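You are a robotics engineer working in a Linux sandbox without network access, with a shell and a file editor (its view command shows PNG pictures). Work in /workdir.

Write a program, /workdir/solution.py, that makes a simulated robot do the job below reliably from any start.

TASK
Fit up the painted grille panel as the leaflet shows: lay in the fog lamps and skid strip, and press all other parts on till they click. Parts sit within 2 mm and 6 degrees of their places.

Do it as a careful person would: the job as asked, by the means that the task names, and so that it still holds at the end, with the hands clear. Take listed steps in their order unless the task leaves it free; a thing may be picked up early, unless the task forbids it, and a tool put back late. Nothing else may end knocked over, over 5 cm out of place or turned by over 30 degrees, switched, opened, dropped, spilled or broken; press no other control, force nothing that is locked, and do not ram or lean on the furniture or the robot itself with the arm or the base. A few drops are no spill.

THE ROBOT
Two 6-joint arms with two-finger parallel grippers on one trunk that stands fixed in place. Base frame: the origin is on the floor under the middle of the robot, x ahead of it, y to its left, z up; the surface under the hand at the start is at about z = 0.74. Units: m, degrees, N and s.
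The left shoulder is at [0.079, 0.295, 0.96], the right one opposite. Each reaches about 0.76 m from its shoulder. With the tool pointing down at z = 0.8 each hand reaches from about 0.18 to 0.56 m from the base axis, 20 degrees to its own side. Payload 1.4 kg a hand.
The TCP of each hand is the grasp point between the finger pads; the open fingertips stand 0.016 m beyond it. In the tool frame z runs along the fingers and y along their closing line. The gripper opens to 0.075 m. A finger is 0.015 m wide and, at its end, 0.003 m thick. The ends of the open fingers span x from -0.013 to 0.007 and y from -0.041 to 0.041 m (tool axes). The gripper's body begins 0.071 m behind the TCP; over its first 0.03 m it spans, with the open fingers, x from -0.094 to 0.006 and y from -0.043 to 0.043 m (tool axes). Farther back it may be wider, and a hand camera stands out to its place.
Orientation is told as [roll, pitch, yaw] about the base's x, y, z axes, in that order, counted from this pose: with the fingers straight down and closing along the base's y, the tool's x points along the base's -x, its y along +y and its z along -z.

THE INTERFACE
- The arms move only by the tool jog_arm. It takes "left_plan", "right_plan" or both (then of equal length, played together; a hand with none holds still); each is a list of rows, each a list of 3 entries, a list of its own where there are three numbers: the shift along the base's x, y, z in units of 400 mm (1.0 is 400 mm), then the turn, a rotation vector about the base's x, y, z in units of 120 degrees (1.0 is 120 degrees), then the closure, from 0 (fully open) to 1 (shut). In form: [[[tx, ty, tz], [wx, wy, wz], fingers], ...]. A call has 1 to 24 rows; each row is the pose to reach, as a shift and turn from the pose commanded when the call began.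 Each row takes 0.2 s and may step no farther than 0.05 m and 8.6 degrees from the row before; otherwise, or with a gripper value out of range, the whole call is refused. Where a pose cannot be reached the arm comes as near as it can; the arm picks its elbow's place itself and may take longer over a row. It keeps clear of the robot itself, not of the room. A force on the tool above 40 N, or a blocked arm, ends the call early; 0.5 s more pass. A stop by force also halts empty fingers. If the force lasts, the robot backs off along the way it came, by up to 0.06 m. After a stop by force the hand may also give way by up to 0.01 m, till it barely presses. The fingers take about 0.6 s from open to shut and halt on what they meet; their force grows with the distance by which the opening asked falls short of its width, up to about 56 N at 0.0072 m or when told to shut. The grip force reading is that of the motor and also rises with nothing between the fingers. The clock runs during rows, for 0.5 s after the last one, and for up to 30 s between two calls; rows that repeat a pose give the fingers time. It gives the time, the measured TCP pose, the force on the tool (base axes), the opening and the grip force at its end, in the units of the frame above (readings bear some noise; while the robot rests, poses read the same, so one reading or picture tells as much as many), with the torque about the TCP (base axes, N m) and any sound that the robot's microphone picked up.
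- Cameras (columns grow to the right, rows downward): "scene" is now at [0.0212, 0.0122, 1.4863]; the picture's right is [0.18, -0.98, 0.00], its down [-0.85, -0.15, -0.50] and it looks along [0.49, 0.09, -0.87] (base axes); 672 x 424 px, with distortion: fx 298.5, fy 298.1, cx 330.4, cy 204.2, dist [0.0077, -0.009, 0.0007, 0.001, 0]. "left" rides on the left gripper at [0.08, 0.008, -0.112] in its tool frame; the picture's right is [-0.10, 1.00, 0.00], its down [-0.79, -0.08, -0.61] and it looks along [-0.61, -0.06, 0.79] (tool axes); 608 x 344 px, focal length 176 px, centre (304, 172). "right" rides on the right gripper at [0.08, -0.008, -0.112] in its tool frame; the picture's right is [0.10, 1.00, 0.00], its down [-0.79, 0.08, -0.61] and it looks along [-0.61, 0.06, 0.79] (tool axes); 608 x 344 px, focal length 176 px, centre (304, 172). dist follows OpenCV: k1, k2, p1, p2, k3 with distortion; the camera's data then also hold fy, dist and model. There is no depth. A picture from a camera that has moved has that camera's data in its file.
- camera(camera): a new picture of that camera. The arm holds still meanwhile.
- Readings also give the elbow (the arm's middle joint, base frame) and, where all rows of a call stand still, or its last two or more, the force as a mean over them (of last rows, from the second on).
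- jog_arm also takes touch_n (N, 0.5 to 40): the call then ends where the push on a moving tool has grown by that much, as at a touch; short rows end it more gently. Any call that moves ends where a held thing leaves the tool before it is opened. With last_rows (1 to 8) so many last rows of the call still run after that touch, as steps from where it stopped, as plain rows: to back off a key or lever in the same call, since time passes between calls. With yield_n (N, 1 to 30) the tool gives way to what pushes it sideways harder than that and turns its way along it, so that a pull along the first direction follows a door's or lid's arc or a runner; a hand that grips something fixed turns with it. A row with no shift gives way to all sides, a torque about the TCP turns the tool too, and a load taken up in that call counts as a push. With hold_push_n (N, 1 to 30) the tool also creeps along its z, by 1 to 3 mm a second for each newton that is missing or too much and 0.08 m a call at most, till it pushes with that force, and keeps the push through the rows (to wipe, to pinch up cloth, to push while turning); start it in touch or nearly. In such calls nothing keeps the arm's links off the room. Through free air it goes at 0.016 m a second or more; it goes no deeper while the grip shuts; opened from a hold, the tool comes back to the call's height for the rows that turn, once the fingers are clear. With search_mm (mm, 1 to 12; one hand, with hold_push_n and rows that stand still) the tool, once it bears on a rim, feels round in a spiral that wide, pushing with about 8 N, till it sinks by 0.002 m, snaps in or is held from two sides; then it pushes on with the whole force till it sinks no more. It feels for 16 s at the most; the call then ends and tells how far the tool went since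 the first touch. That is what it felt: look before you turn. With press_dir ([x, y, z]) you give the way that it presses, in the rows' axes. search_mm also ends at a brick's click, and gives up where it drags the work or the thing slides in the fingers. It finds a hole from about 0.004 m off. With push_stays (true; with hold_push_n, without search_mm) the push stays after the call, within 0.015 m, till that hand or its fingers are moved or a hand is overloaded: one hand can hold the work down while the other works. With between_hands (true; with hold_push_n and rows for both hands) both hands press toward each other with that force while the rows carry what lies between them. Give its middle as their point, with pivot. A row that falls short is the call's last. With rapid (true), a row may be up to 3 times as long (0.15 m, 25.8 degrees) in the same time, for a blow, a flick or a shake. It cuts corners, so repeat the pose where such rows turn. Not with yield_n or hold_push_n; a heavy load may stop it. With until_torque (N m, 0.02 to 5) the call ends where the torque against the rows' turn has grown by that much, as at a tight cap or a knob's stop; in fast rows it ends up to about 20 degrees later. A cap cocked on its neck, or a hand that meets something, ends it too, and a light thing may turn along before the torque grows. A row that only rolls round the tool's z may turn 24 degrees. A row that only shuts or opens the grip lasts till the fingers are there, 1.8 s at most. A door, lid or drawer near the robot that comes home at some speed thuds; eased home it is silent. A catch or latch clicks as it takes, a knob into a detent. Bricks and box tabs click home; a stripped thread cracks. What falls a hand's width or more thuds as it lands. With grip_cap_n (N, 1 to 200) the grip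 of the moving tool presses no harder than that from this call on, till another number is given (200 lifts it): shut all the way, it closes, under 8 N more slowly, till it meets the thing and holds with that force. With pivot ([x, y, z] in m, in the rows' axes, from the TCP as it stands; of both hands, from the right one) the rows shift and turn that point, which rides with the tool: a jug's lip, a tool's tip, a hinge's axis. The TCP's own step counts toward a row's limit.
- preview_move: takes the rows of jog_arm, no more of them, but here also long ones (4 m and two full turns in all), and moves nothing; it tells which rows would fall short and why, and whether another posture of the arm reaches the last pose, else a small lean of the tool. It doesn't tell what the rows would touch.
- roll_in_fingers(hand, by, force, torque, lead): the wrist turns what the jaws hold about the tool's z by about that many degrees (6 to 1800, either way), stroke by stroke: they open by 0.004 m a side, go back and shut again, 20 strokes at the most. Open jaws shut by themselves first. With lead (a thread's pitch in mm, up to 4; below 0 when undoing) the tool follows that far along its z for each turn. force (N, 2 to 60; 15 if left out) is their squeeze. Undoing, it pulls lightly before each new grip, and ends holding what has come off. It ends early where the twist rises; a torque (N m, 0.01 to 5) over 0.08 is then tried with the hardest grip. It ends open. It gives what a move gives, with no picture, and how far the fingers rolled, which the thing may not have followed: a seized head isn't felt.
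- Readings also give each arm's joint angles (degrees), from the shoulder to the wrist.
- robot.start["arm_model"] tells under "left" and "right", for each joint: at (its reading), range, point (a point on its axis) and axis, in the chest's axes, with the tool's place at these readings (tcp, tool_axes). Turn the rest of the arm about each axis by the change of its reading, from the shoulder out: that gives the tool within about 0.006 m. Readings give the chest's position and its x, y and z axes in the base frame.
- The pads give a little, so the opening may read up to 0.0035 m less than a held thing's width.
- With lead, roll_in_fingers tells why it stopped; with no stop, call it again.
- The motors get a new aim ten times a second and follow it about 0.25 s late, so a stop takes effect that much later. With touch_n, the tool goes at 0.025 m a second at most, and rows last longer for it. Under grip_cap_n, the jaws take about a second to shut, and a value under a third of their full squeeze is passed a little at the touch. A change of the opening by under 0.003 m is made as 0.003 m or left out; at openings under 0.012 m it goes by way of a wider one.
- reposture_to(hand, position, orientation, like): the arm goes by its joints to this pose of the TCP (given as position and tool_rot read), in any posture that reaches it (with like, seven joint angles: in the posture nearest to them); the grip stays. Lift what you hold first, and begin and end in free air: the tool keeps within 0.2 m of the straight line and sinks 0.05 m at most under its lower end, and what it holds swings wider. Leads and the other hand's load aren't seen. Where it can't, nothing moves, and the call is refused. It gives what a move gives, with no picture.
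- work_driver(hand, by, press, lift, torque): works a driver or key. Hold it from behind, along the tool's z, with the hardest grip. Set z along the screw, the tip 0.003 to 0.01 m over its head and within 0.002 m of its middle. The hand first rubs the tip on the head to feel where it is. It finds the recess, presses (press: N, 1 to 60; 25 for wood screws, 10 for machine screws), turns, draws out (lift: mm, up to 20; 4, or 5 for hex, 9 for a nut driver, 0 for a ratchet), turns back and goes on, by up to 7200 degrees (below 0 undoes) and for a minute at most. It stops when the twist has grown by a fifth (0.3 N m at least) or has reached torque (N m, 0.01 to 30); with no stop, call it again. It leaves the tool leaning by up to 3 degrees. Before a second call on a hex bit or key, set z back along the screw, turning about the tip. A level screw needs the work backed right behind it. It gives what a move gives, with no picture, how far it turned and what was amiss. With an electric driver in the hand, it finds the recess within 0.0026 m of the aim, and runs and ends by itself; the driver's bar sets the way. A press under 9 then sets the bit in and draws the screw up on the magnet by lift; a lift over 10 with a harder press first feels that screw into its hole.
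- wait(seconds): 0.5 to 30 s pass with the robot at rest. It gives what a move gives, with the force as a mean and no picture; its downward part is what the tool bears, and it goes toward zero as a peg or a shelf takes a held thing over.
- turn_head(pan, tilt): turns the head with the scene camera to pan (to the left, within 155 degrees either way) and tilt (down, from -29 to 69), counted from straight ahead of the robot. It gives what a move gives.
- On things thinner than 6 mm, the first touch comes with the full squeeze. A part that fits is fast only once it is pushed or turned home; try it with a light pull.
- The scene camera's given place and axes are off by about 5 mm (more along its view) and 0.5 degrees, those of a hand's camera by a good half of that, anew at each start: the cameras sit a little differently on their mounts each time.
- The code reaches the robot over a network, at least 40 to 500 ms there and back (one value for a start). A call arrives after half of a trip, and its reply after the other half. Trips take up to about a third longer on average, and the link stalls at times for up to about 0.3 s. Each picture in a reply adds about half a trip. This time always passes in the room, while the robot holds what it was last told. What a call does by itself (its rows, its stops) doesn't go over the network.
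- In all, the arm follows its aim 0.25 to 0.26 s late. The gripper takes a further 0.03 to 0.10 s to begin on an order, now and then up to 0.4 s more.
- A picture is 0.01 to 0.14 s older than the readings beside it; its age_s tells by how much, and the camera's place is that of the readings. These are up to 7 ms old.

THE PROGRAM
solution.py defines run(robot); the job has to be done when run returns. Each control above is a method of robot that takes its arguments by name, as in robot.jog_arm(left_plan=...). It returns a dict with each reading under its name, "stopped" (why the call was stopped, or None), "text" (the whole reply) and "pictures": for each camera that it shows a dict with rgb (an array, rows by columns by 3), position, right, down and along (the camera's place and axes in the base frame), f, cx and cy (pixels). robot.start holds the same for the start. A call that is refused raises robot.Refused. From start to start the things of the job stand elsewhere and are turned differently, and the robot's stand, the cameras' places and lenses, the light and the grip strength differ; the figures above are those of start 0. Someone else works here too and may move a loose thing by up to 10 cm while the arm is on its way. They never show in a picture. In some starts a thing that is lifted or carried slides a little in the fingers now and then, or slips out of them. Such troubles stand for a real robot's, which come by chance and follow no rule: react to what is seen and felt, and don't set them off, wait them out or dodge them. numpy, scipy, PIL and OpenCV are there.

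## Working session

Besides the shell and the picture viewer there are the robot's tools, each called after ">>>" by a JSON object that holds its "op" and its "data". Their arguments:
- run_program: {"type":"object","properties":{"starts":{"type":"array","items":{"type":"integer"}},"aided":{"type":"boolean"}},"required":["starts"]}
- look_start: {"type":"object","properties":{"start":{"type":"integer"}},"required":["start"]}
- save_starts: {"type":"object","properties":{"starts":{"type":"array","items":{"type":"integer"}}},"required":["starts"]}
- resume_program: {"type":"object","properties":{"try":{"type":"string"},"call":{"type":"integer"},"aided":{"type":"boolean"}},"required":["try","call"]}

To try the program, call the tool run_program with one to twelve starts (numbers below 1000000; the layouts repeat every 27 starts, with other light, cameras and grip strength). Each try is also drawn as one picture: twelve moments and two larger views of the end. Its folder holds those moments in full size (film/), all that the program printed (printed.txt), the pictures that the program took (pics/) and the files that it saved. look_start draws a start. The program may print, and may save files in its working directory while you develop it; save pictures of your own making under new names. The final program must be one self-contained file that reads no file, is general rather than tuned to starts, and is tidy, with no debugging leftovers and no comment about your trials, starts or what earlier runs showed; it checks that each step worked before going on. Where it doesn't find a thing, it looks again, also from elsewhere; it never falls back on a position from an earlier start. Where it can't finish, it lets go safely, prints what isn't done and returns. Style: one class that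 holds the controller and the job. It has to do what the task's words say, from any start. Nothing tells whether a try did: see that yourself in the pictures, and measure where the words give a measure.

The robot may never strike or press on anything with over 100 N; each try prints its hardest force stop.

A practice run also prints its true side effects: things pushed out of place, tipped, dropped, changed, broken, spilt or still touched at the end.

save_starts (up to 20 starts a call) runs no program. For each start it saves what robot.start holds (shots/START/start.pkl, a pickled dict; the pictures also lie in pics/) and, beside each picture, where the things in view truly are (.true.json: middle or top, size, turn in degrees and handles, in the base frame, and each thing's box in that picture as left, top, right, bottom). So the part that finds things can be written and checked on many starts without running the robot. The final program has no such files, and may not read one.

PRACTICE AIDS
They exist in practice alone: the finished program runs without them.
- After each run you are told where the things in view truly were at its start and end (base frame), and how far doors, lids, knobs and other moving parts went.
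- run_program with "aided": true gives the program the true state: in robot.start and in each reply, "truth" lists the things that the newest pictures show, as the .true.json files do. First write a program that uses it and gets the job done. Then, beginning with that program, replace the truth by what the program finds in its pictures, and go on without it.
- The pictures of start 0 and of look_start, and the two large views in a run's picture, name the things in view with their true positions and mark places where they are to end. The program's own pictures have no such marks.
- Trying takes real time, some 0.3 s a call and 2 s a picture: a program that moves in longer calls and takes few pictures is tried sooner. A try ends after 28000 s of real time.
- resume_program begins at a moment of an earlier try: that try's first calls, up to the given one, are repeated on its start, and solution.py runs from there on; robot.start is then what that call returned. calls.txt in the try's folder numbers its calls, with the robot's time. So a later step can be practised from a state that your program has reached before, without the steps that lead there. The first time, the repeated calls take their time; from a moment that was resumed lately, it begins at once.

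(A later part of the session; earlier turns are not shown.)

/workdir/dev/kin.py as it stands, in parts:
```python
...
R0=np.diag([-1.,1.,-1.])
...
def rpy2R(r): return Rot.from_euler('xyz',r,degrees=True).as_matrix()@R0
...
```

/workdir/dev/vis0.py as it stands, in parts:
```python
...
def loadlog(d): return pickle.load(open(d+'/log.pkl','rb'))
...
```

View /workdir/v/a.png

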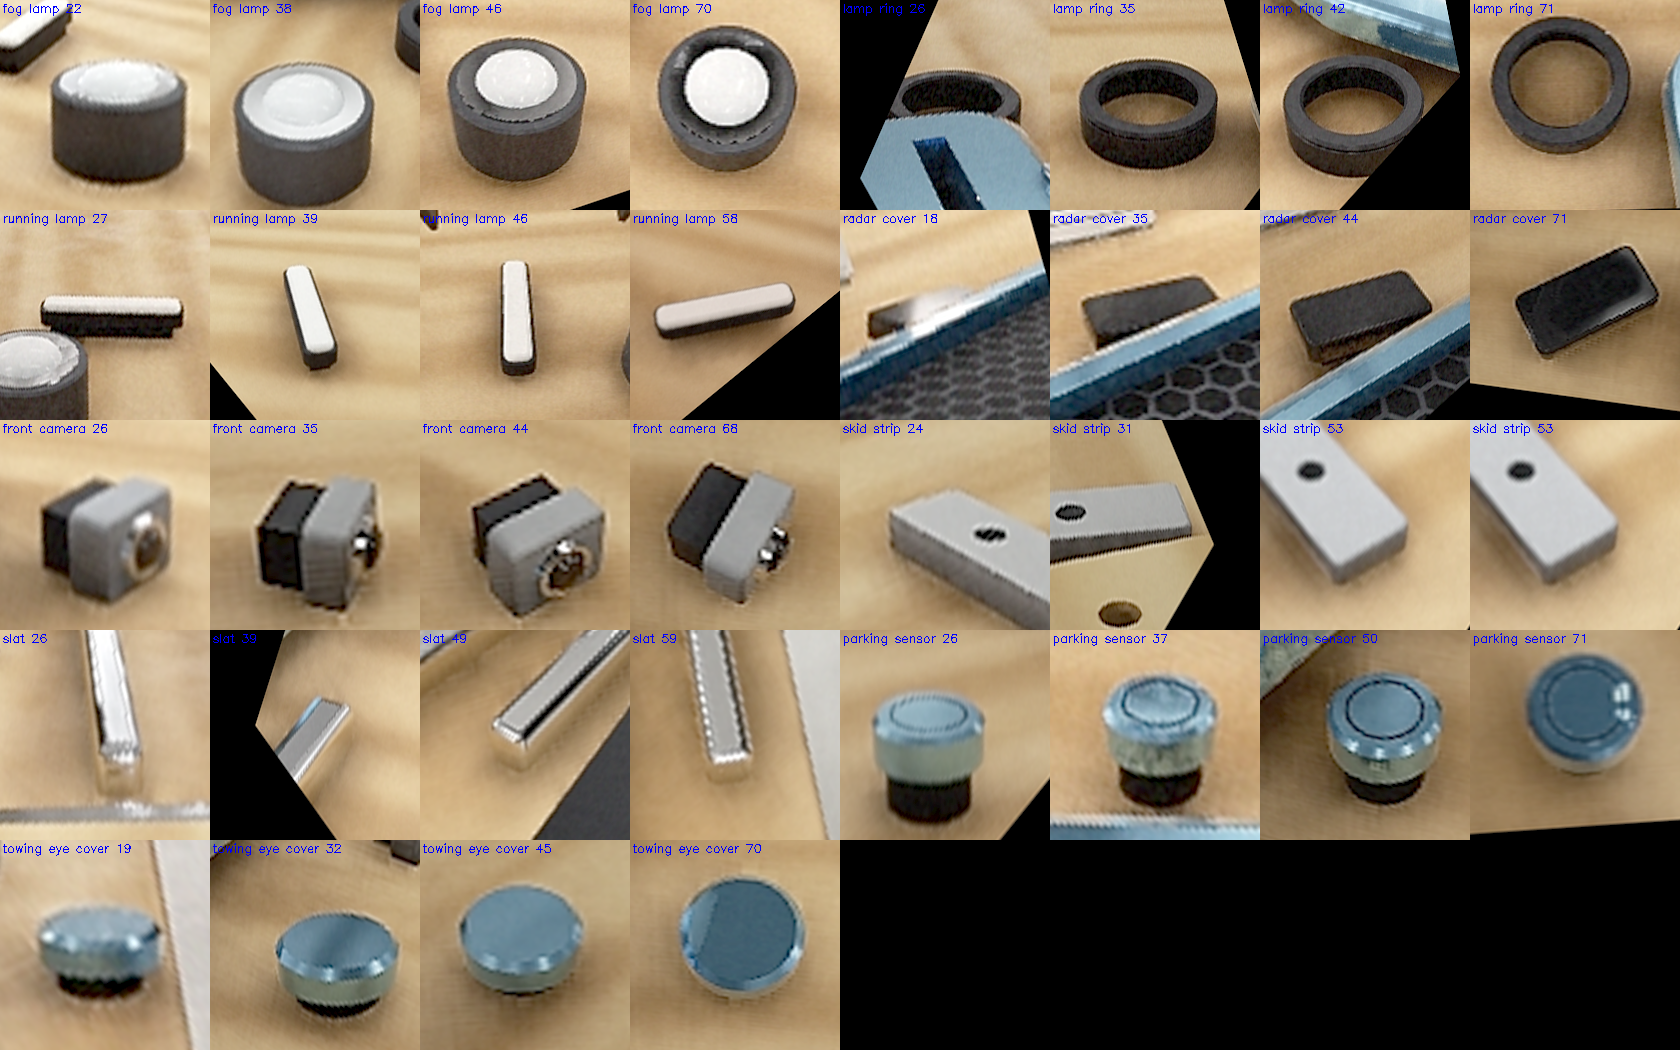

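```bash
cd /workdir; rm v/*.png
cat > dev/core.py <<'EOF'
"""Fits up the grille panel: finds each part, takes it, sets it in its place and presses it home."""
from types import SimpleNamespace

import cv2
import numpy as np
from scipy.ndimage import map_coordinates
from scipy.spatial import ConvexHull
from scipy.spatial.transform import Rotation

MM = 0.001
DEG = np.pi / 180
TABLE_Z = 0.74
PANEL_Z = 0.77


# Poses are 4 x 4 matrices; most helpers also take stacks of them.

def shift(x=0.0, y=0.0, z=0.0):
    offset = np.stack(np.broadcast_arrays(x, y, z), -1)
    pose = np.tile(np.eye(4), offset.shape[:-1] + (1, 1))
    pose[..., :3, 3] = offset
    return pose


def turn(axis, angle):
    i, j = {"x": (1, 2), "y": (2, 0), "z": (0, 1)}[axis]
    pose = np.tile(np.eye(4), np.shape(angle) + (1, 1))
    pose[..., i, i] = pose[..., j, j] = np.cos(angle)
    pose[..., j, i] = np.sin(angle)
    pose[..., i, j] = -np.sin(angle)
    return pose


def to_pose(vector):
    """Pose from a shift and a rotation vector."""
    vector = np.asarray(vector, float)
    pose = shift(vector[..., 0], vector[..., 1], vector[..., 2])
    pose[..., :3, :3] = Rotation.from_rotvec(vector[..., 3:]).as_matrix()
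    return pose


def to_vector(pose):
    return np.concatenate([pose[..., :3, 3], Rotation.from_matrix(pose[..., :3, :3]).as_rotvec()], -1)


def inverse(pose):
    return np.linalg.inv(pose)


def apply(pose, points):
    points = np.asarray(points, float)
    if points.ndim == 1:
        return pose[..., :3, :3] @ points + pose[..., :3, 3]
    return points @ np.swapaxes(pose[..., :3, :3], -1, -2) + pose[..., None, :3, 3]


def norm(vectors):
    return np.linalg.norm(vectors, axis=-1)


# The arm. Joints: azimuth, shoulder, elbow, wrist pitch, wrist swing, roll.

SHOULDER = {"left": shift(0.06, 0.3, 0.96), "right": shift(0.06, -0.3, 0.96)}
FINGERS_DOWN = turn("y", np.pi)
WRIST_TO_TOOL = shift(-0.044, 0, -0.1663) @ FINGERS_DOWN
SHOULDER_OFFSET, UPPER_ARM, FOREARM, FOREARM_BEND, WRIST_LINK = 0.02, 0.264, 0.25224, 13.76 * DEG, 0.074
JOINT_LOW = np.array([-140, -60, 22, -87, -80, -117]) * DEG
JOINT_HIGH = np.array([140, 115, 165, 87, 80, 117]) * DEG


def forward(joints):
    """Tool pose in the shoulder's frame."""
    azimuth, shoulder, elbow, pitch, swing, roll = np.moveaxis(joints, -1, 0)
    return (turn("z", azimuth) @ shift(x=SHOULDER_OFFSET) @ turn("y", shoulder) @ shift(z=UPPER_ARM)
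            @ turn("y", elbow - FOREARM_BEND) @ shift(z=FOREARM) @ turn("y", pitch + FOREARM_BEND - np.pi)
            @ shift(z=-WRIST_LINK) @ turn("x", swing) @ turn("z", roll) @ WRIST_TO_TOOL)


def backward(pose):
    """Joint angles for a tool pose in the shoulder's frame; the elbow is straight if it is too far."""
    wrist = pose @ inverse(WRIST_TO_TOOL)
    azimuth = np.arctan2(wrist[..., 1, 3], wrist[..., 0, 3])
    wrist = turn("z", -azimuth) @ wrist
    lean = np.arctan2(wrist[..., 0, 2], wrist[..., 2, 2])
    swing = -np.arcsin(np.clip(wrist[..., 1, 2], -1, 1))
    roll = np.arctan2(wrist[..., 1, 0], wrist[..., 1, 1])
    out = wrist[..., 0, 3] + WRIST_LINK * np.sin(lean) - SHOULDER_OFFSET
    up = wrist[..., 2, 3] + WRIST_LINK * np.cos(lean)
    bend = np.arccos(np.clip((out**2 + up**2 - UPPER_ARM**2 - FOREARM**2) / (2 * UPPER_ARM * FOREARM), -1, 1))
    shoulder = np.arctan2(out, up) - np.arctan2(FOREARM * np.sin(bend), UPPER_ARM + FOREARM * np.cos(bend))
    elbow = bend + FOREARM_BEND
    return np.stack([azimuth, shoulder, elbow, lean + np.pi - shoulder - elbow, swing, roll], -1)
EOF
cat > /tmp/b.py <<'EOF'
import sys; sys.path.insert(0,'/workdir/dev')
from core import *
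from vis0 import loadlog
from kin import rpy2R
np.set_printoptions(precision=2,suppress=True,linewidth=200)
def T(p,R): t=np.eye(4);t[:3,:3]=R;t[:3,3]=p;return t
im=np.full((6*130,1800,3),255,np.uint8); x0=0
for st in (0,1,7):
  L=loadlog(f'/workdir/runs/006_start{st}')
  for h in('left','right'):
    Q=[];C=[];tags=[]
    for i,(t,r) in enumerate(L):
        if t.startswith(f'cam {h} panel'):
            rd=L[i-1][1]; Q.append(backward(inverse(SHOULDER[h])@T(rd[h+'_position'],rpy2R(rd[h+'_tool_rot'])))); C.append(backward(inverse(SHOULDER[h])@T(r['cmd'][0][h],r['cmd'][1][h]))); tags.append(t)
    Q=np.array(Q)/DEG;C=np.array(C)/DEG; E=C-Q; d=np.diff(Q,axis=0,prepend=0); n=sum(t.endswith('panel') for t in tags)
    if st==0: print(Q[-1],rd[h+'_joint angles'])
    print(st,h,'up',np.array([np.median(E[:n,j][d[:n,j]>0]) for j in range(6)]),'dn',np.array([np.median(E[:n,j][d[:n,j]<0]) for j in range(6)]),'small up',np.array([np.median(E[n+1:,j][d[n+1:,j]>.1]) for j in range(6)]),'dn',np.array([np.median(E[n+1:,j][d[n+1:,j]<-.1]) for j in range(6)]))
    if (st,h) in((0,'left'),(1,'right'),(7,'left')):
        for j in range(6):
            cv2.line(im,(x0,65+130*j),(x0+570,65+130*j),(200,200,200))
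            for k in range(len(Q)): cv2.circle(im,(x0+5+k*8+(15 if k>=n else 0),int(65+130*j-np.clip(E[k,j]*70,-64,64))),3,(0,0,255) if d[k,j]>.08 else (255,0,0) if d[k,j]<-.08 else (0,0,0),-1)
        x0+=600
cv2.imwrite('/workdir/v/a.png',im)
EOF
python3 /tmp/b.py
```

```text
[-13.83  36.1   86.58  42.98   3.7   13.78] [13.9, 36.1, 0.0, 86.6, 42.9, 93.7, 13.8]
0 left up [0.15 0.52 0.06 0.26 0.25 0.19] dn [-0.22 -0.2  -0.38 -0.3  -0.17 -0.27] small up [0.09 0.06 0.44 0.03 0.18 0.06] dn [-0.17 -0.44  0.   -0.35 -0.29 -0.27]
[ 35.16  58.67  45.38  63.33  -8.35 -33.7 ] [35.2, 58.7, 0.0, 45.2, 63.4, 98.3, 33.7]
0 right up [ 0.06  0.36  0.37  0.28  0.39 -0.02] dn [-0.11 -0.54 -0.34 -0.19 -0.25 -0.57] small up [ 0.1   0.24  0.45  0.49  0.33 -0.03] dn [-0.2  -0.56 -0.48 -0.26 -0.19 -0.37]
1 left up [0.1  0.73 0.04 0.32 0.18 0.27] dn [-0.14 -0.32 -0.9  -0.21 -0.26 -0.3 ] small up [ 0.13  0.78 -0.36  0.85  0.17  0.31] dn [-0.09 -0.12 -1.15  0.4  -0.16 -0.05]
1 right up [ 0.    0.11  0.9  -0.4   0.48  0.59] dn [-0.31 -0.53  0.66 -0.66 -0.1   0.02] small up [-0.12  0.11  0.88 -0.2   0.41  0.64] dn [-0.37 -0.58  0.45 -0.58  0.11  0.2 ]
7 left up [0.15 0.54 0.32 0.18 0.28 0.3 ] dn [-0.22 -0.44 -0.46 -0.29 -0.27 -0.17] small up [0.18 0.31 0.32 0.18 0.29 0.26] dn [-0.14 -0.5  -0.23 -0.29 -0.32 -0.23]
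7 right up [ 0.02  0.13  0.36 -0.22  0.4  -0.03] dn [-0.28 -0.46 -0.06 -0.15 -0.12 -0.56] small up [-0.09  0.02  0.74 -0.25  0.43  0.07] dn [-0.4  -0.75  0.24 -0.57  0.13 -0.35]
```

View /workdir/v/a.png

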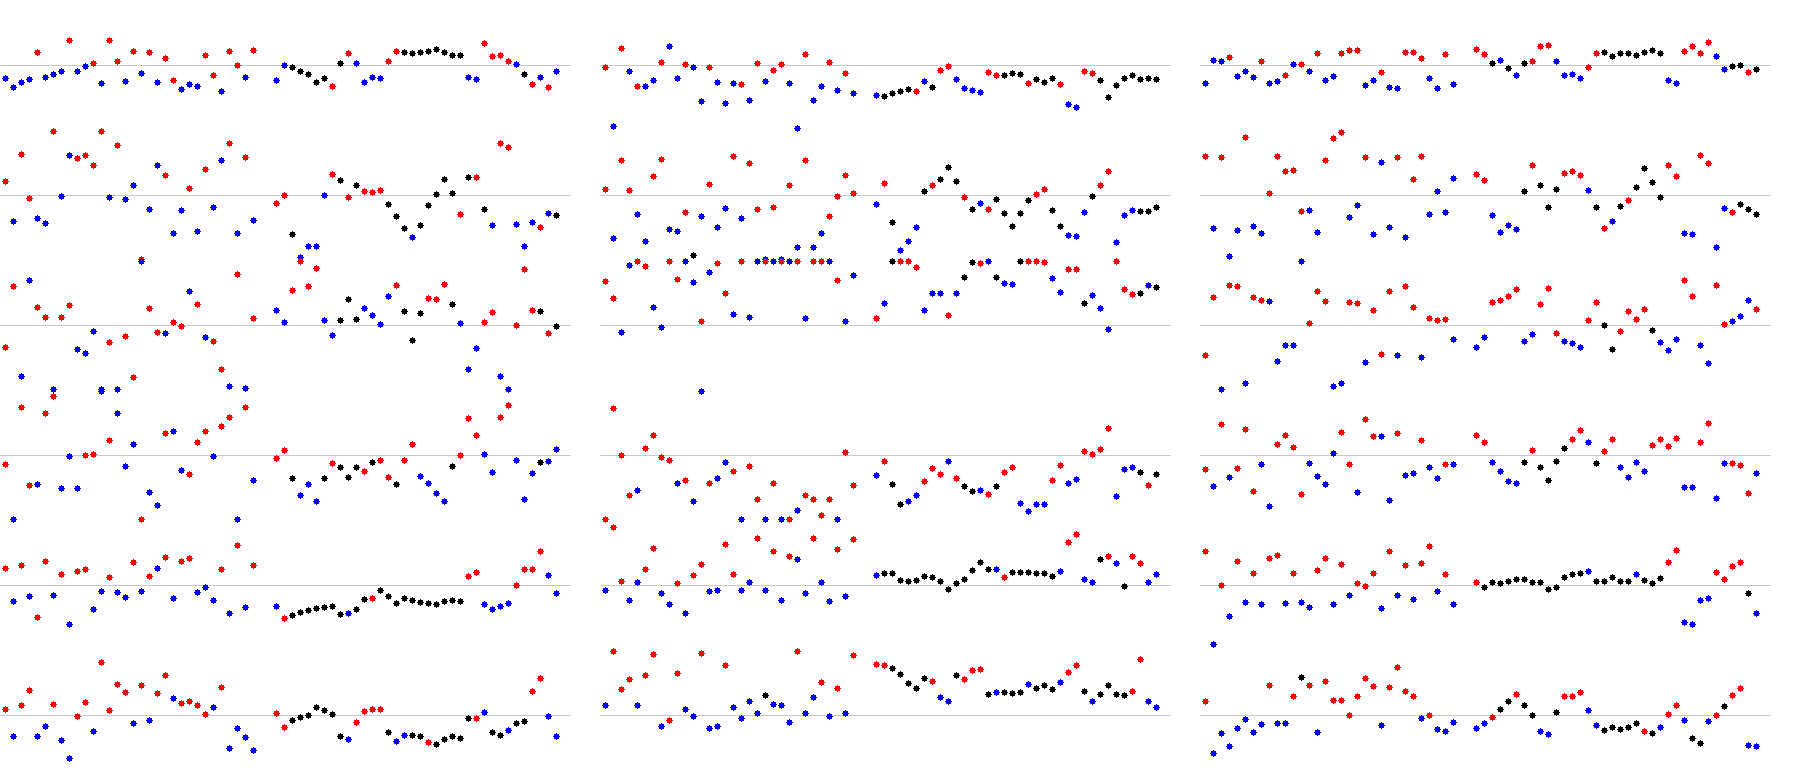

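```bash
cd /workdir && ls -la . dev runs && cat dev/core.py
```

```text
.:
total 48
drwxr-xr-x  8 agent agent 4096 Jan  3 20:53 .
drwxr-xr-x 22 root  root  4096 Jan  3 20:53 ..
drwxr-xr-x  2 agent agent 4096 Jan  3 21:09 dev
drwxr-xr-x  2 agent agent 4096 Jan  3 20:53 pics
drwxr-xr-x  9 agent agent 4096 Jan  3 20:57 runs
drwxr-xr-x 29 agent agent 4096 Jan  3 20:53 shots
-rw-r--r--  1 agent agent 6459 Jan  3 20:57 solution.py
drwxr-xr-x  3 agent agent 4096 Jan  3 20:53 start0
drwxr-xr-x  2 agent agent 4096 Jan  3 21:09 v

dev:
total 3436
drwxr-xr-x 2 agent agent    4096 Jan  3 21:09 .
drwxr-xr-x 8 agent agent    4096 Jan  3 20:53 ..
-rw-r--r-- 1 agent agent 3434583 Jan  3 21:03 V.pkl
-rw-r--r-- 1 agent agent    2318 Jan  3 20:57 base0.py
-rw-r--r-- 1 agent agent    2352 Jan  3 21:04 cal.pkl
-rw-r--r-- 1 agent agent    1356 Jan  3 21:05 calcam.py
-rw-r--r-- 1 agent agent    2671 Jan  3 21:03 calib.py
-rw-r--r-- 1 agent agent    3422 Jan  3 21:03 calib2.py
-rw-r--r-- 1 agent agent    4070 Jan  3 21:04 calib3.py
-rw-r--r-- 1 agent agent    3471 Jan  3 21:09 core.py
-rw-r--r-- 1 agent agent    1355 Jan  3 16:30 e1.py
-rw-r--r-- 1 agent agent    2255 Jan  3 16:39 e2.py
-rw-r--r-- 1 agent agent    3007 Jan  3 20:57 e3.py
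-rw-r--r-- 1 agent agent    2517 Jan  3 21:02 fitviews.py
-rw-r--r-- 1 agent agent    2217 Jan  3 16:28 kin.py
-rw-r--r-- 1 agent agent    1134 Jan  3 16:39 kinlib.py
-rw-r--r-- 1 agent agent     588 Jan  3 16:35 mont.py
-rw-r--r-- 1 agent agent    4237 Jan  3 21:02 panel0.py
-rw-r--r-- 1 agent agent    3130 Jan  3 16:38 panels.pkl
-rw-r--r-- 1 agent agent    1918 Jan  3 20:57 vis0.py

runs:
total 36
drwxr-xr-x 9 agent agent 4096 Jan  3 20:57 .
drwxr-xr-x 8 agent agent 4096 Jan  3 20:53 ..
drwxr-xr-x 3 agent agent 4096 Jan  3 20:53 002_start1
drwxr-xr-x 2 agent agent 4096 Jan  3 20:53 004_start0
drwxr-xr-x 2 agent agent 4096 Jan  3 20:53 005_start0
drwxr-xr-x 2 agent agent 4096 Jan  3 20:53 005_start1
drwxr-xr-x 4 agent agent 4096 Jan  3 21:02 006_start0
drwxr-xr-x 4 agent agent 4096 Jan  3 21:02 006_start1
drwxr-xr-x 4 agent agent 4096 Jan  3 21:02 006_start7
"""Fits up the grille panel: finds each part, takes it, sets it in its place and presses it home."""
from types import SimpleNamespace

import cv2
import numpy as np
from scipy.ndimage import map_coordinates
from scipy.spatial import ConvexHull
from scipy.spatial.transform import Rotation

MM = 0.001
DEG = np.pi / 180
TABLE_Z = 0.74
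PANEL_Z = 0.77


# Poses are 4 x 4 matrices; most helpers also take stacks of them.

def shift(x=0.0, y=0.0, z=0.0):
    offset = np.stack(np.broadcast_arrays(x, y, z), -1)
    pose = np.tile(np.eye(4), offset.shape[:-1] + (1, 1))
    pose[..., :3, 3] = offset
    return pose


def turn(axis, angle):
    i, j = {"x": (1, 2), "y": (2, 0), "z": (0, 1)}[axis]
    pose = np.tile(np.eye(4), np.shape(angle) + (1, 1))
    pose[..., i, i] = pose[..., j, j] = np.cos(angle)
    pose[..., j, i] = np.sin(angle)
    pose[..., i, j] = -np.sin(angle)
    return pose


def to_pose(vector):
    """Pose from a shift and a rotation vector."""
    vector = np.asarray(vector, float)
    pose = shift(vector[..., 0], vector[..., 1], vector[..., 2])
    pose[..., :3, :3] = Rotation.from_rotvec(vector[..., 3:]).as_matrix()
    return pose


def to_vector(pose):
    return np.concatenate([pose[..., :3, 3], Rotation.from_matrix(pose[..., :3, :3]).as_rotvec()], -1)


def inverse(pose):
    return np.linalg.inv(pose)


def apply(pose, points):
    points = np.asarray(points, float)
    if points.ndim == 1:
        return pose[..., :3, :3] @ points + pose[..., :3, 3]
    return points @ np.swapaxes(pose[..., :3, :3], -1, -2) + pose[..., None, :3, 3]


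def norm(vectors):
    return np.linalg.norm(vectors, axis=-1)


# The arm. Joints: azimuth, shoulder, elbow, wrist pitch, wrist swing, roll.

SHOULDER = {"left": shift(0.06, 0.3, 0.96), "right": shift(0.06, -0.3, 0.96)}
FINGERS_DOWN = turn("y", np.pi)
WRIST_TO_TOOL = shift(-0.044, 0, -0.1663) @ FINGERS_DOWN
SHOULDER_OFFSET, UPPER_ARM, FOREARM, FOREARM_BEND, WRIST_LINK = 0.02, 0.264, 0.25224, 13.76 * DEG, 0.074
JOINT_LOW = np.array([-140, -60, 22, -87, -80, -117]) * DEG
JOINT_HIGH = np.array([140, 115, 165, 87, 80, 117]) * DEG


def forward(joints):
    """Tool pose in the shoulder's frame."""
    azimuth, shoulder, elbow, pitch, swing, roll = np.moveaxis(joints, -1, 0)
    return (turn("z", azimuth) @ shift(x=SHOULDER_OFFSET) @ turn("y", shoulder) @ shift(z=UPPER_ARM)
            @ turn("y", elbow - FOREARM_BEND) @ shift(z=FOREARM) @ turn("y", pitch + FOREARM_BEND - np.pi)
            @ shift(z=-WRIST_LINK) @ turn("x", swing) @ turn("z", roll) @ WRIST_TO_TOOL)


def backward(pose):
    """Joint angles for a tool pose in the shoulder's frame; the elbow is straight if it is too far."""
    wrist = pose @ inverse(WRIST_TO_TOOL)
    azimuth = np.arctan2(wrist[..., 1, 3], wrist[..., 0, 3])
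    wrist = turn("z", -azimuth) @ wrist
    lean = np.arctan2(wrist[..., 0, 2], wrist[..., 2, 2])
    swing = -np.arcsin(np.clip(wrist[..., 1, 2], -1, 1))
    roll = np.arctan2(wrist[..., 1, 0], wrist[..., 1, 1])
    out = wrist[..., 0, 3] + WRIST_LINK * np.sin(lean) - SHOULDER_OFFSET
    up = wrist[..., 2, 3] + WRIST_LINK * np.cos(lean)
    bend = np.arccos(np.clip((out**2 + up**2 - UPPER_ARM**2 - FOREARM**2) / (2 * UPPER_ARM * FOREARM), -1, 1))
    shoulder = np.arctan2(out, up) - np.arctan2(FOREARM * np.sin(bend), UPPER_ARM + FOREARM * np.cos(bend))
    elbow = bend + FOREARM_BEND
    return np.stack([azimuth, shoulder, elbow, lean + np.pi - shoulder - elbow, swing, roll], -1)
```

```bash
cd /workdir && cat dev/base0.py dev/vis0.py dev/panel0.py
```

```text
import numpy as np, pickle, time
from scipy.spatial.transform import Rotation as Rot
R0=np.diag([-1.,1.,-1.])
def rv(v): return Rot.from_rotvec(v).as_matrix()
def rpy2R(r): return Rot.from_euler('xyz',r,degrees=True).as_matrix()@R0
def logR(R): return Rot.from_matrix(R).as_rotvec()
np.set_printoptions(precision=4,suppress=True,linewidth=200)
class B:
    verbose=True
    def __init__(s,robot):
        s.r=robot; s.last=robot.start; s.log=[]
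        s.cp={h:np.array(s.last[h+'_position']) for h in ('left','right')}
        s.cR={h:rpy2R(s.last[h+'_tool_rot']) for h in ('left','right')}
        s.g={'left':0.,'right':0.}
    def pos(s,h): return np.array(s.last[h+'_position'])
    def rot(s,h): return rpy2R(s.last[h+'_tool_rot'])
    def rec(s,tag,r):
        s.last={**s.last,**r}
        r2=dict(r); r2['cmd']=({k:v.copy() for k,v in s.cp.items()},{k:v.copy() for k,v in s.cR.items()})
        if r.get('pictures'):
            n='p%04d.pkl'%len(s.log); pickle.dump(r['pictures'],open(n,'wb')); r2['pictures']=n
        s.log.append((tag,r2)); return r
    def move(s,h,p=None,R=None,g=None,step=0.04,hold=0,**kw):
        p=s.cp[h] if p is None else np.array(p,float); R=s.cR[h] if R is None else R
        if g is not None: s.g[h]=g
        d=p-s.cp[h]; w=logR(R@s.cR[h].T)
        n=max(1,int(np.ceil(max(np.linalg.norm(d)/step,np.degrees(np.linalg.norm(w))/8))))
        if n+hold>24:
            s.move(h,s.cp[h]+d/2,rv(w/2)@s.cR[h],step=step); return s.move(h,p,R,step=step,hold=hold,**kw)
        rows=[[list(d*min(k,n)/n/0.4),list(np.degrees(w)*min(k,n)/n/120),s.g[h]] for k in range(1,n+1+hold)]
        t=time.time()
        r=s.rec('move',s.r.jog_arm(**{h+'_plan':rows},**kw))
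        s.cp[h]=p; s.cR[h]=R
        if r['stopped'] or 'out of reach' in r['text']: s.cp[h]=s.pos(h); s.cR[h]=s.rot(h); print('SHORT',[l for l in r['text'].split('\n') if 'reach' in l])
        if s.verbose: print('move',h,p,'err',(s.pos(h)-p)*1000,np.degrees(logR(s.rot(h)@R.T)).round(1),'F',r[h+'_wrist_force'],'w',r[h+'_gripper_width'],r['stopped'],list(r.get('pictures',{})),'t',r['clock'],round(time.time()-t,2))
        return r
    def cam(s,c,tag=''):
        t=time.time()
        r=s.rec('cam '+c+' '+tag,s.r.camera(camera=c)); return r['pictures'][c]
    def save(s): pickle.dump(s.log,open('log.pkl','wb'))
import numpy as np, cv2, pickle, json
from scipy.spatial.transform import Rotation as Rot
np.set_printoptions(precision=4,suppress=True,linewidth=200)
def rv(v): return Rot.from_rotvec(v).as_matrix()
class Cam:
    def __init__(s,d):
        s.rgb=d['rgb']; s.p=np.array(d['position'],float); R=np.array([d['right'],d['down'],d['along']],float).T
        u,_,vt=np.linalg.svd(R); s.R=u@vt
        s.f=np.array([d['f'],d.get('fy',d['f'])]); s.c=np.array([d['cx'],d['cy']])-0.5; s.k=np.array(d.get('dist',np.zeros(5)),float)
    def proj(s,P,p=None,R=None):
        p=s.p if p is None else p; R=s.R if R is None else R
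        Q=(np.asarray(P)-p)@R; z=np.maximum(Q[...,2],1e-3); x=Q[...,0]/z; y=Q[...,1]/z
        if s.k.any():
            r=np.minimum(x*x+y*y,4); k=s.k; m=1+k[0]*r+k[1]*r*r+k[4]*r**3
            x,y=x*m+2*k[2]*x*y+k[3]*(r+2*x*x),y*m+k[2]*(r+2*y*y)+2*k[3]*x*y
        return np.stack([x,y],-1)*s.f+s.c
    def ray(s,uv):
        uv=np.asarray(uv,float).reshape(-1,1,2)
        K=np.array([[s.f[0],0,s.c[0]],[0,s.f[1],s.c[1]],[0,0,1]])
        n=cv2.undistortPoints(uv,K,s.k).reshape(-1,2)
        return np.c_[n,np.ones(len(n))]@s.R.T
    def onz(s,uv,z):
        d=s.ray(uv); return s.p+d*((z-s.p[2])/d[:,2])[:,None]
    def warp(s,o,ex,ey,W,H,res):
        gx,gy=np.meshgrid((np.arange(W)-W/2+.5)*res,(np.arange(H)-H/2+.5)*res)
        uv=s.proj(np.asarray(o)+gx[...,None]*np.asarray(ex)+gy[...,None]*np.asarray(ey)).astype(np.float32)
        return cv2.remap(s.rgb,uv[...,0],uv[...,1],cv2.INTER_CUBIC)
def pics(path):
    out=[]
    for tag,r in pickle.load(open(path,'rb')):
        for k,v in r.get('pictures',{}).items(): out.append((k,v))
    return out
def save(n,im): cv2.imwrite('/workdir/v/'+n+'.png',im[...,::-1] if im.ndim==3 else im)

def loadlog(d): return pickle.load(open(d+'/log.pkl','rb'))
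def loadcam(d,r): return Cam(list(pickle.load(open(d+'/'+r['pictures'],'rb')).values())[0])
from vis0 import *
from scipy.ndimage import map_coordinates
PAR=dict(fogu=186,fogv=6,fogr=24.2,runu=188,runv=72,runa=31.1,runb=5,senu=124,senv=-30,senr=8.65,radu=-60,radv=-44,rada=18.15,radb=8.2,camu=0,camv=-44,cama=10.1,camb=8.2,towu=60,towv=-44,towr=11.2,strv=-82,stra=150.4,strb=12.4,gu1=137.3,gv1=93.3,gu0=83.9,gv0=-21.85)
def circ(u,v,r,n): 
    a=np.linspace(0,2*np.pi,n,endpoint=False); return np.c_[u+r*np.cos(a),v+r*np.sin(a)]
def rect(u,v,a,b): return np.array([[u-a,v-b],[u+a,v-b],[u+a,v+b],[u-a,v+b]])
def shapes(P):
    g=P
    return dict(fogL=circ(-g['fogu'],g['fogv'],g['fogr'],40),fogR=circ(g['fogu'],g['fogv'],g['fogr'],40),
      runL=rect(-g['runu'],g['runv'],g['runa'],g['runb']),runR=rect(g['runu'],g['runv'],g['runa'],g['runb']),
      senL=circ(-g['senu'],g['senv'],g['senr'],20),senR=circ(g['senu'],g['senv'],g['senr'],20),
      rad=rect(g['radu'],g['radv'],g['rada'],g['radb']),cam=rect(g['camu'],g['camv'],g['cama'],g['camb']),tow=circ(g['towu'],g['towv'],g['towr'],24),
      strip=rect(0,g['strv'],g['stra'],g['strb']),gr=np.array([[-g['gu0'],g['gv0']],[g['gu0'],g['gv0']],[g['gu1'],g['gv1']],[-g['gu1'],g['gv1']]]))
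S0=shapes(PAR)
def samples(P):
    X=[];N=[];I=[]
    for j,(k,s) in enumerate(shapes(P).items()):
        for i in range(len(s)):
            a,b=s[i],s[(i+1)%len(s)]; L=np.linalg.norm(S0[k][(i+1)%len(s)]-S0[k][i]); t=(b-a)/np.linalg.norm(b-a)
            if len(s)>4: c=s.mean(0); X.append(a);N.append((a-c)/np.linalg.norm(a-c));I.append(j); continue
            n=max(1,int((L-4)/3.5))
            for f in (2+(np.arange(n)+.5)/n*(L-4))/L: X.append(a+f*(b-a));N.append([t[1],-t[0]]);I.append(j)
    return np.c_[np.array(X),np.zeros(len(X))]/1000,np.c_[np.array(N),np.zeros(len(X))],np.array(I)
OUT=np.array([[-203,-101],[203,-101],[235,-20],[235,101],[-235,101],[-235,-20]])
def panelR(yaw): return rv([0,0,yaw-np.pi/2])
def find_panel(c,z=0.775):
    res=.004
    im=c.warp([0.5,0,z],[0,-1,0],[-1,0,0],300,180,res).astype(np.float32)
    blue=np.clip((im[...,2]-im[...,0])/(im.sum(-1)/3+20)*4,-1,1)
    best=(-1e9,)
    for a in np.radians(np.arange(-30,31,1.5)):
        T=np.zeros((110,150),np.float32); M=np.array([[np.cos(a),-np.sin(a)],[np.sin(a),np.cos(a)]])
        f=lambda s:np.int32(np.round(((s@M.T)/1000/res*[1,-1]+[74.5,54.5])*16))
        cv2.fillPoly(T,[f(OUT*[1.08,1.16])],-1,shift=4);cv2.fillPoly(T,[f(OUT)],1,shift=4)
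        for s in S0.values(): cv2.fillPoly(T,[f(s)],-.5,shift=4)
        m=cv2.matchTemplate(blue,T,cv2.TM_CCORR); _,v,_,l=cv2.minMaxLoc(m)
        if v>best[0]: best=(v,a,l)
    v,a,l=best
    return np.array([0.5-(l[1]+55-90)*res,-(l[0]+75-150)*res,z]),a,v
def measure(c,gray,X,N,p,R,L):
    T=np.cross([0,0,1.],N)
    uv=c.proj(X,p,R); t=c.proj(X+T*1e-4,p,R)-uv; n=np.c_[t[:,1],-t[:,0]]; n/=np.linalg.norm(n,axis=1)[:,None]+1e-12
    n*=np.sign(((c.proj(X+N*1e-4,p,R)-uv)*n).sum(1))[:,None]
    s=np.arange(-L-1,L+1.01,.5); q=uv[:,None]+s[:,None]*n[:,None]
    prof=map_coordinates(gray,[q[...,1],q[...,0]],order=1,mode='nearest')
    g=prof[:,2:]-prof[:,:-2]; s=s[1:-1]
    k=np.clip(g.argmax(1),1,len(s)-2); i=np.arange(len(X))
    a,b,d=g[i,k-1],g[i,k],g[i,k+1]; off=s[k]+.5*np.clip(.5*(a-d)/np.minimum(a-2*b+d,-1e-6),-1,1)
    H,W=gray.shape
    ok=(b>10)&(uv[:,0]>3)&(uv[:,0]<W-4)&(uv[:,1]>3)&(uv[:,1]<H-4)&(((X-p)@R)[:,2]>.02)
    return uv,n,off,ok,b
def fit(c,X,N,p,R,mask=None,Ls=(8,5,3,2,2),prior=(.02,.1)):
    gray=cv2.GaussianBlur(c.rgb[...,2].astype(np.float32),(0,0),.6)
    p0,R0=p.copy(),R.copy()
    for L in Ls:
        uv,n,off,ok,b=measure(c,gray,X,N,p,R,L)
        if mask is not None: ok&=~mask[np.clip(uv[:,1].astype(int),0,mask.shape[0]-1),np.clip(uv[:,0].astype(int),0,mask.shape[1]-1)]
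        tgt=uv+off[:,None]*n
        for it in range(4):
            f=lambda d:((c.proj(X,p+d[:3],rv(d[3:])@R)-tgt)*n).sum(1)
            r=f(np.zeros(6)); J=np.array([(f(e*1e-5)-r)/1e-5 for e in np.eye(6)]).T
            w=ok/(1+(r/(L*.2))**2)
            Pw=np.diag(np.repeat(1/np.array(prior)**2,3)); e=np.r_[p-p0,Rot.from_matrix(R@R0.T).as_rotvec()]
            d=-np.linalg.solve(J.T@(w[:,None]*J)+Pw,J.T@(w*r)+Pw@e); p=p+d[:3];R=rv(d[3:])@R
    r=f(np.zeros(6))
    return p,R,dict(tgt=tgt,n=n,ok=ok,r=r,good=ok&(abs(r)<.8))
```

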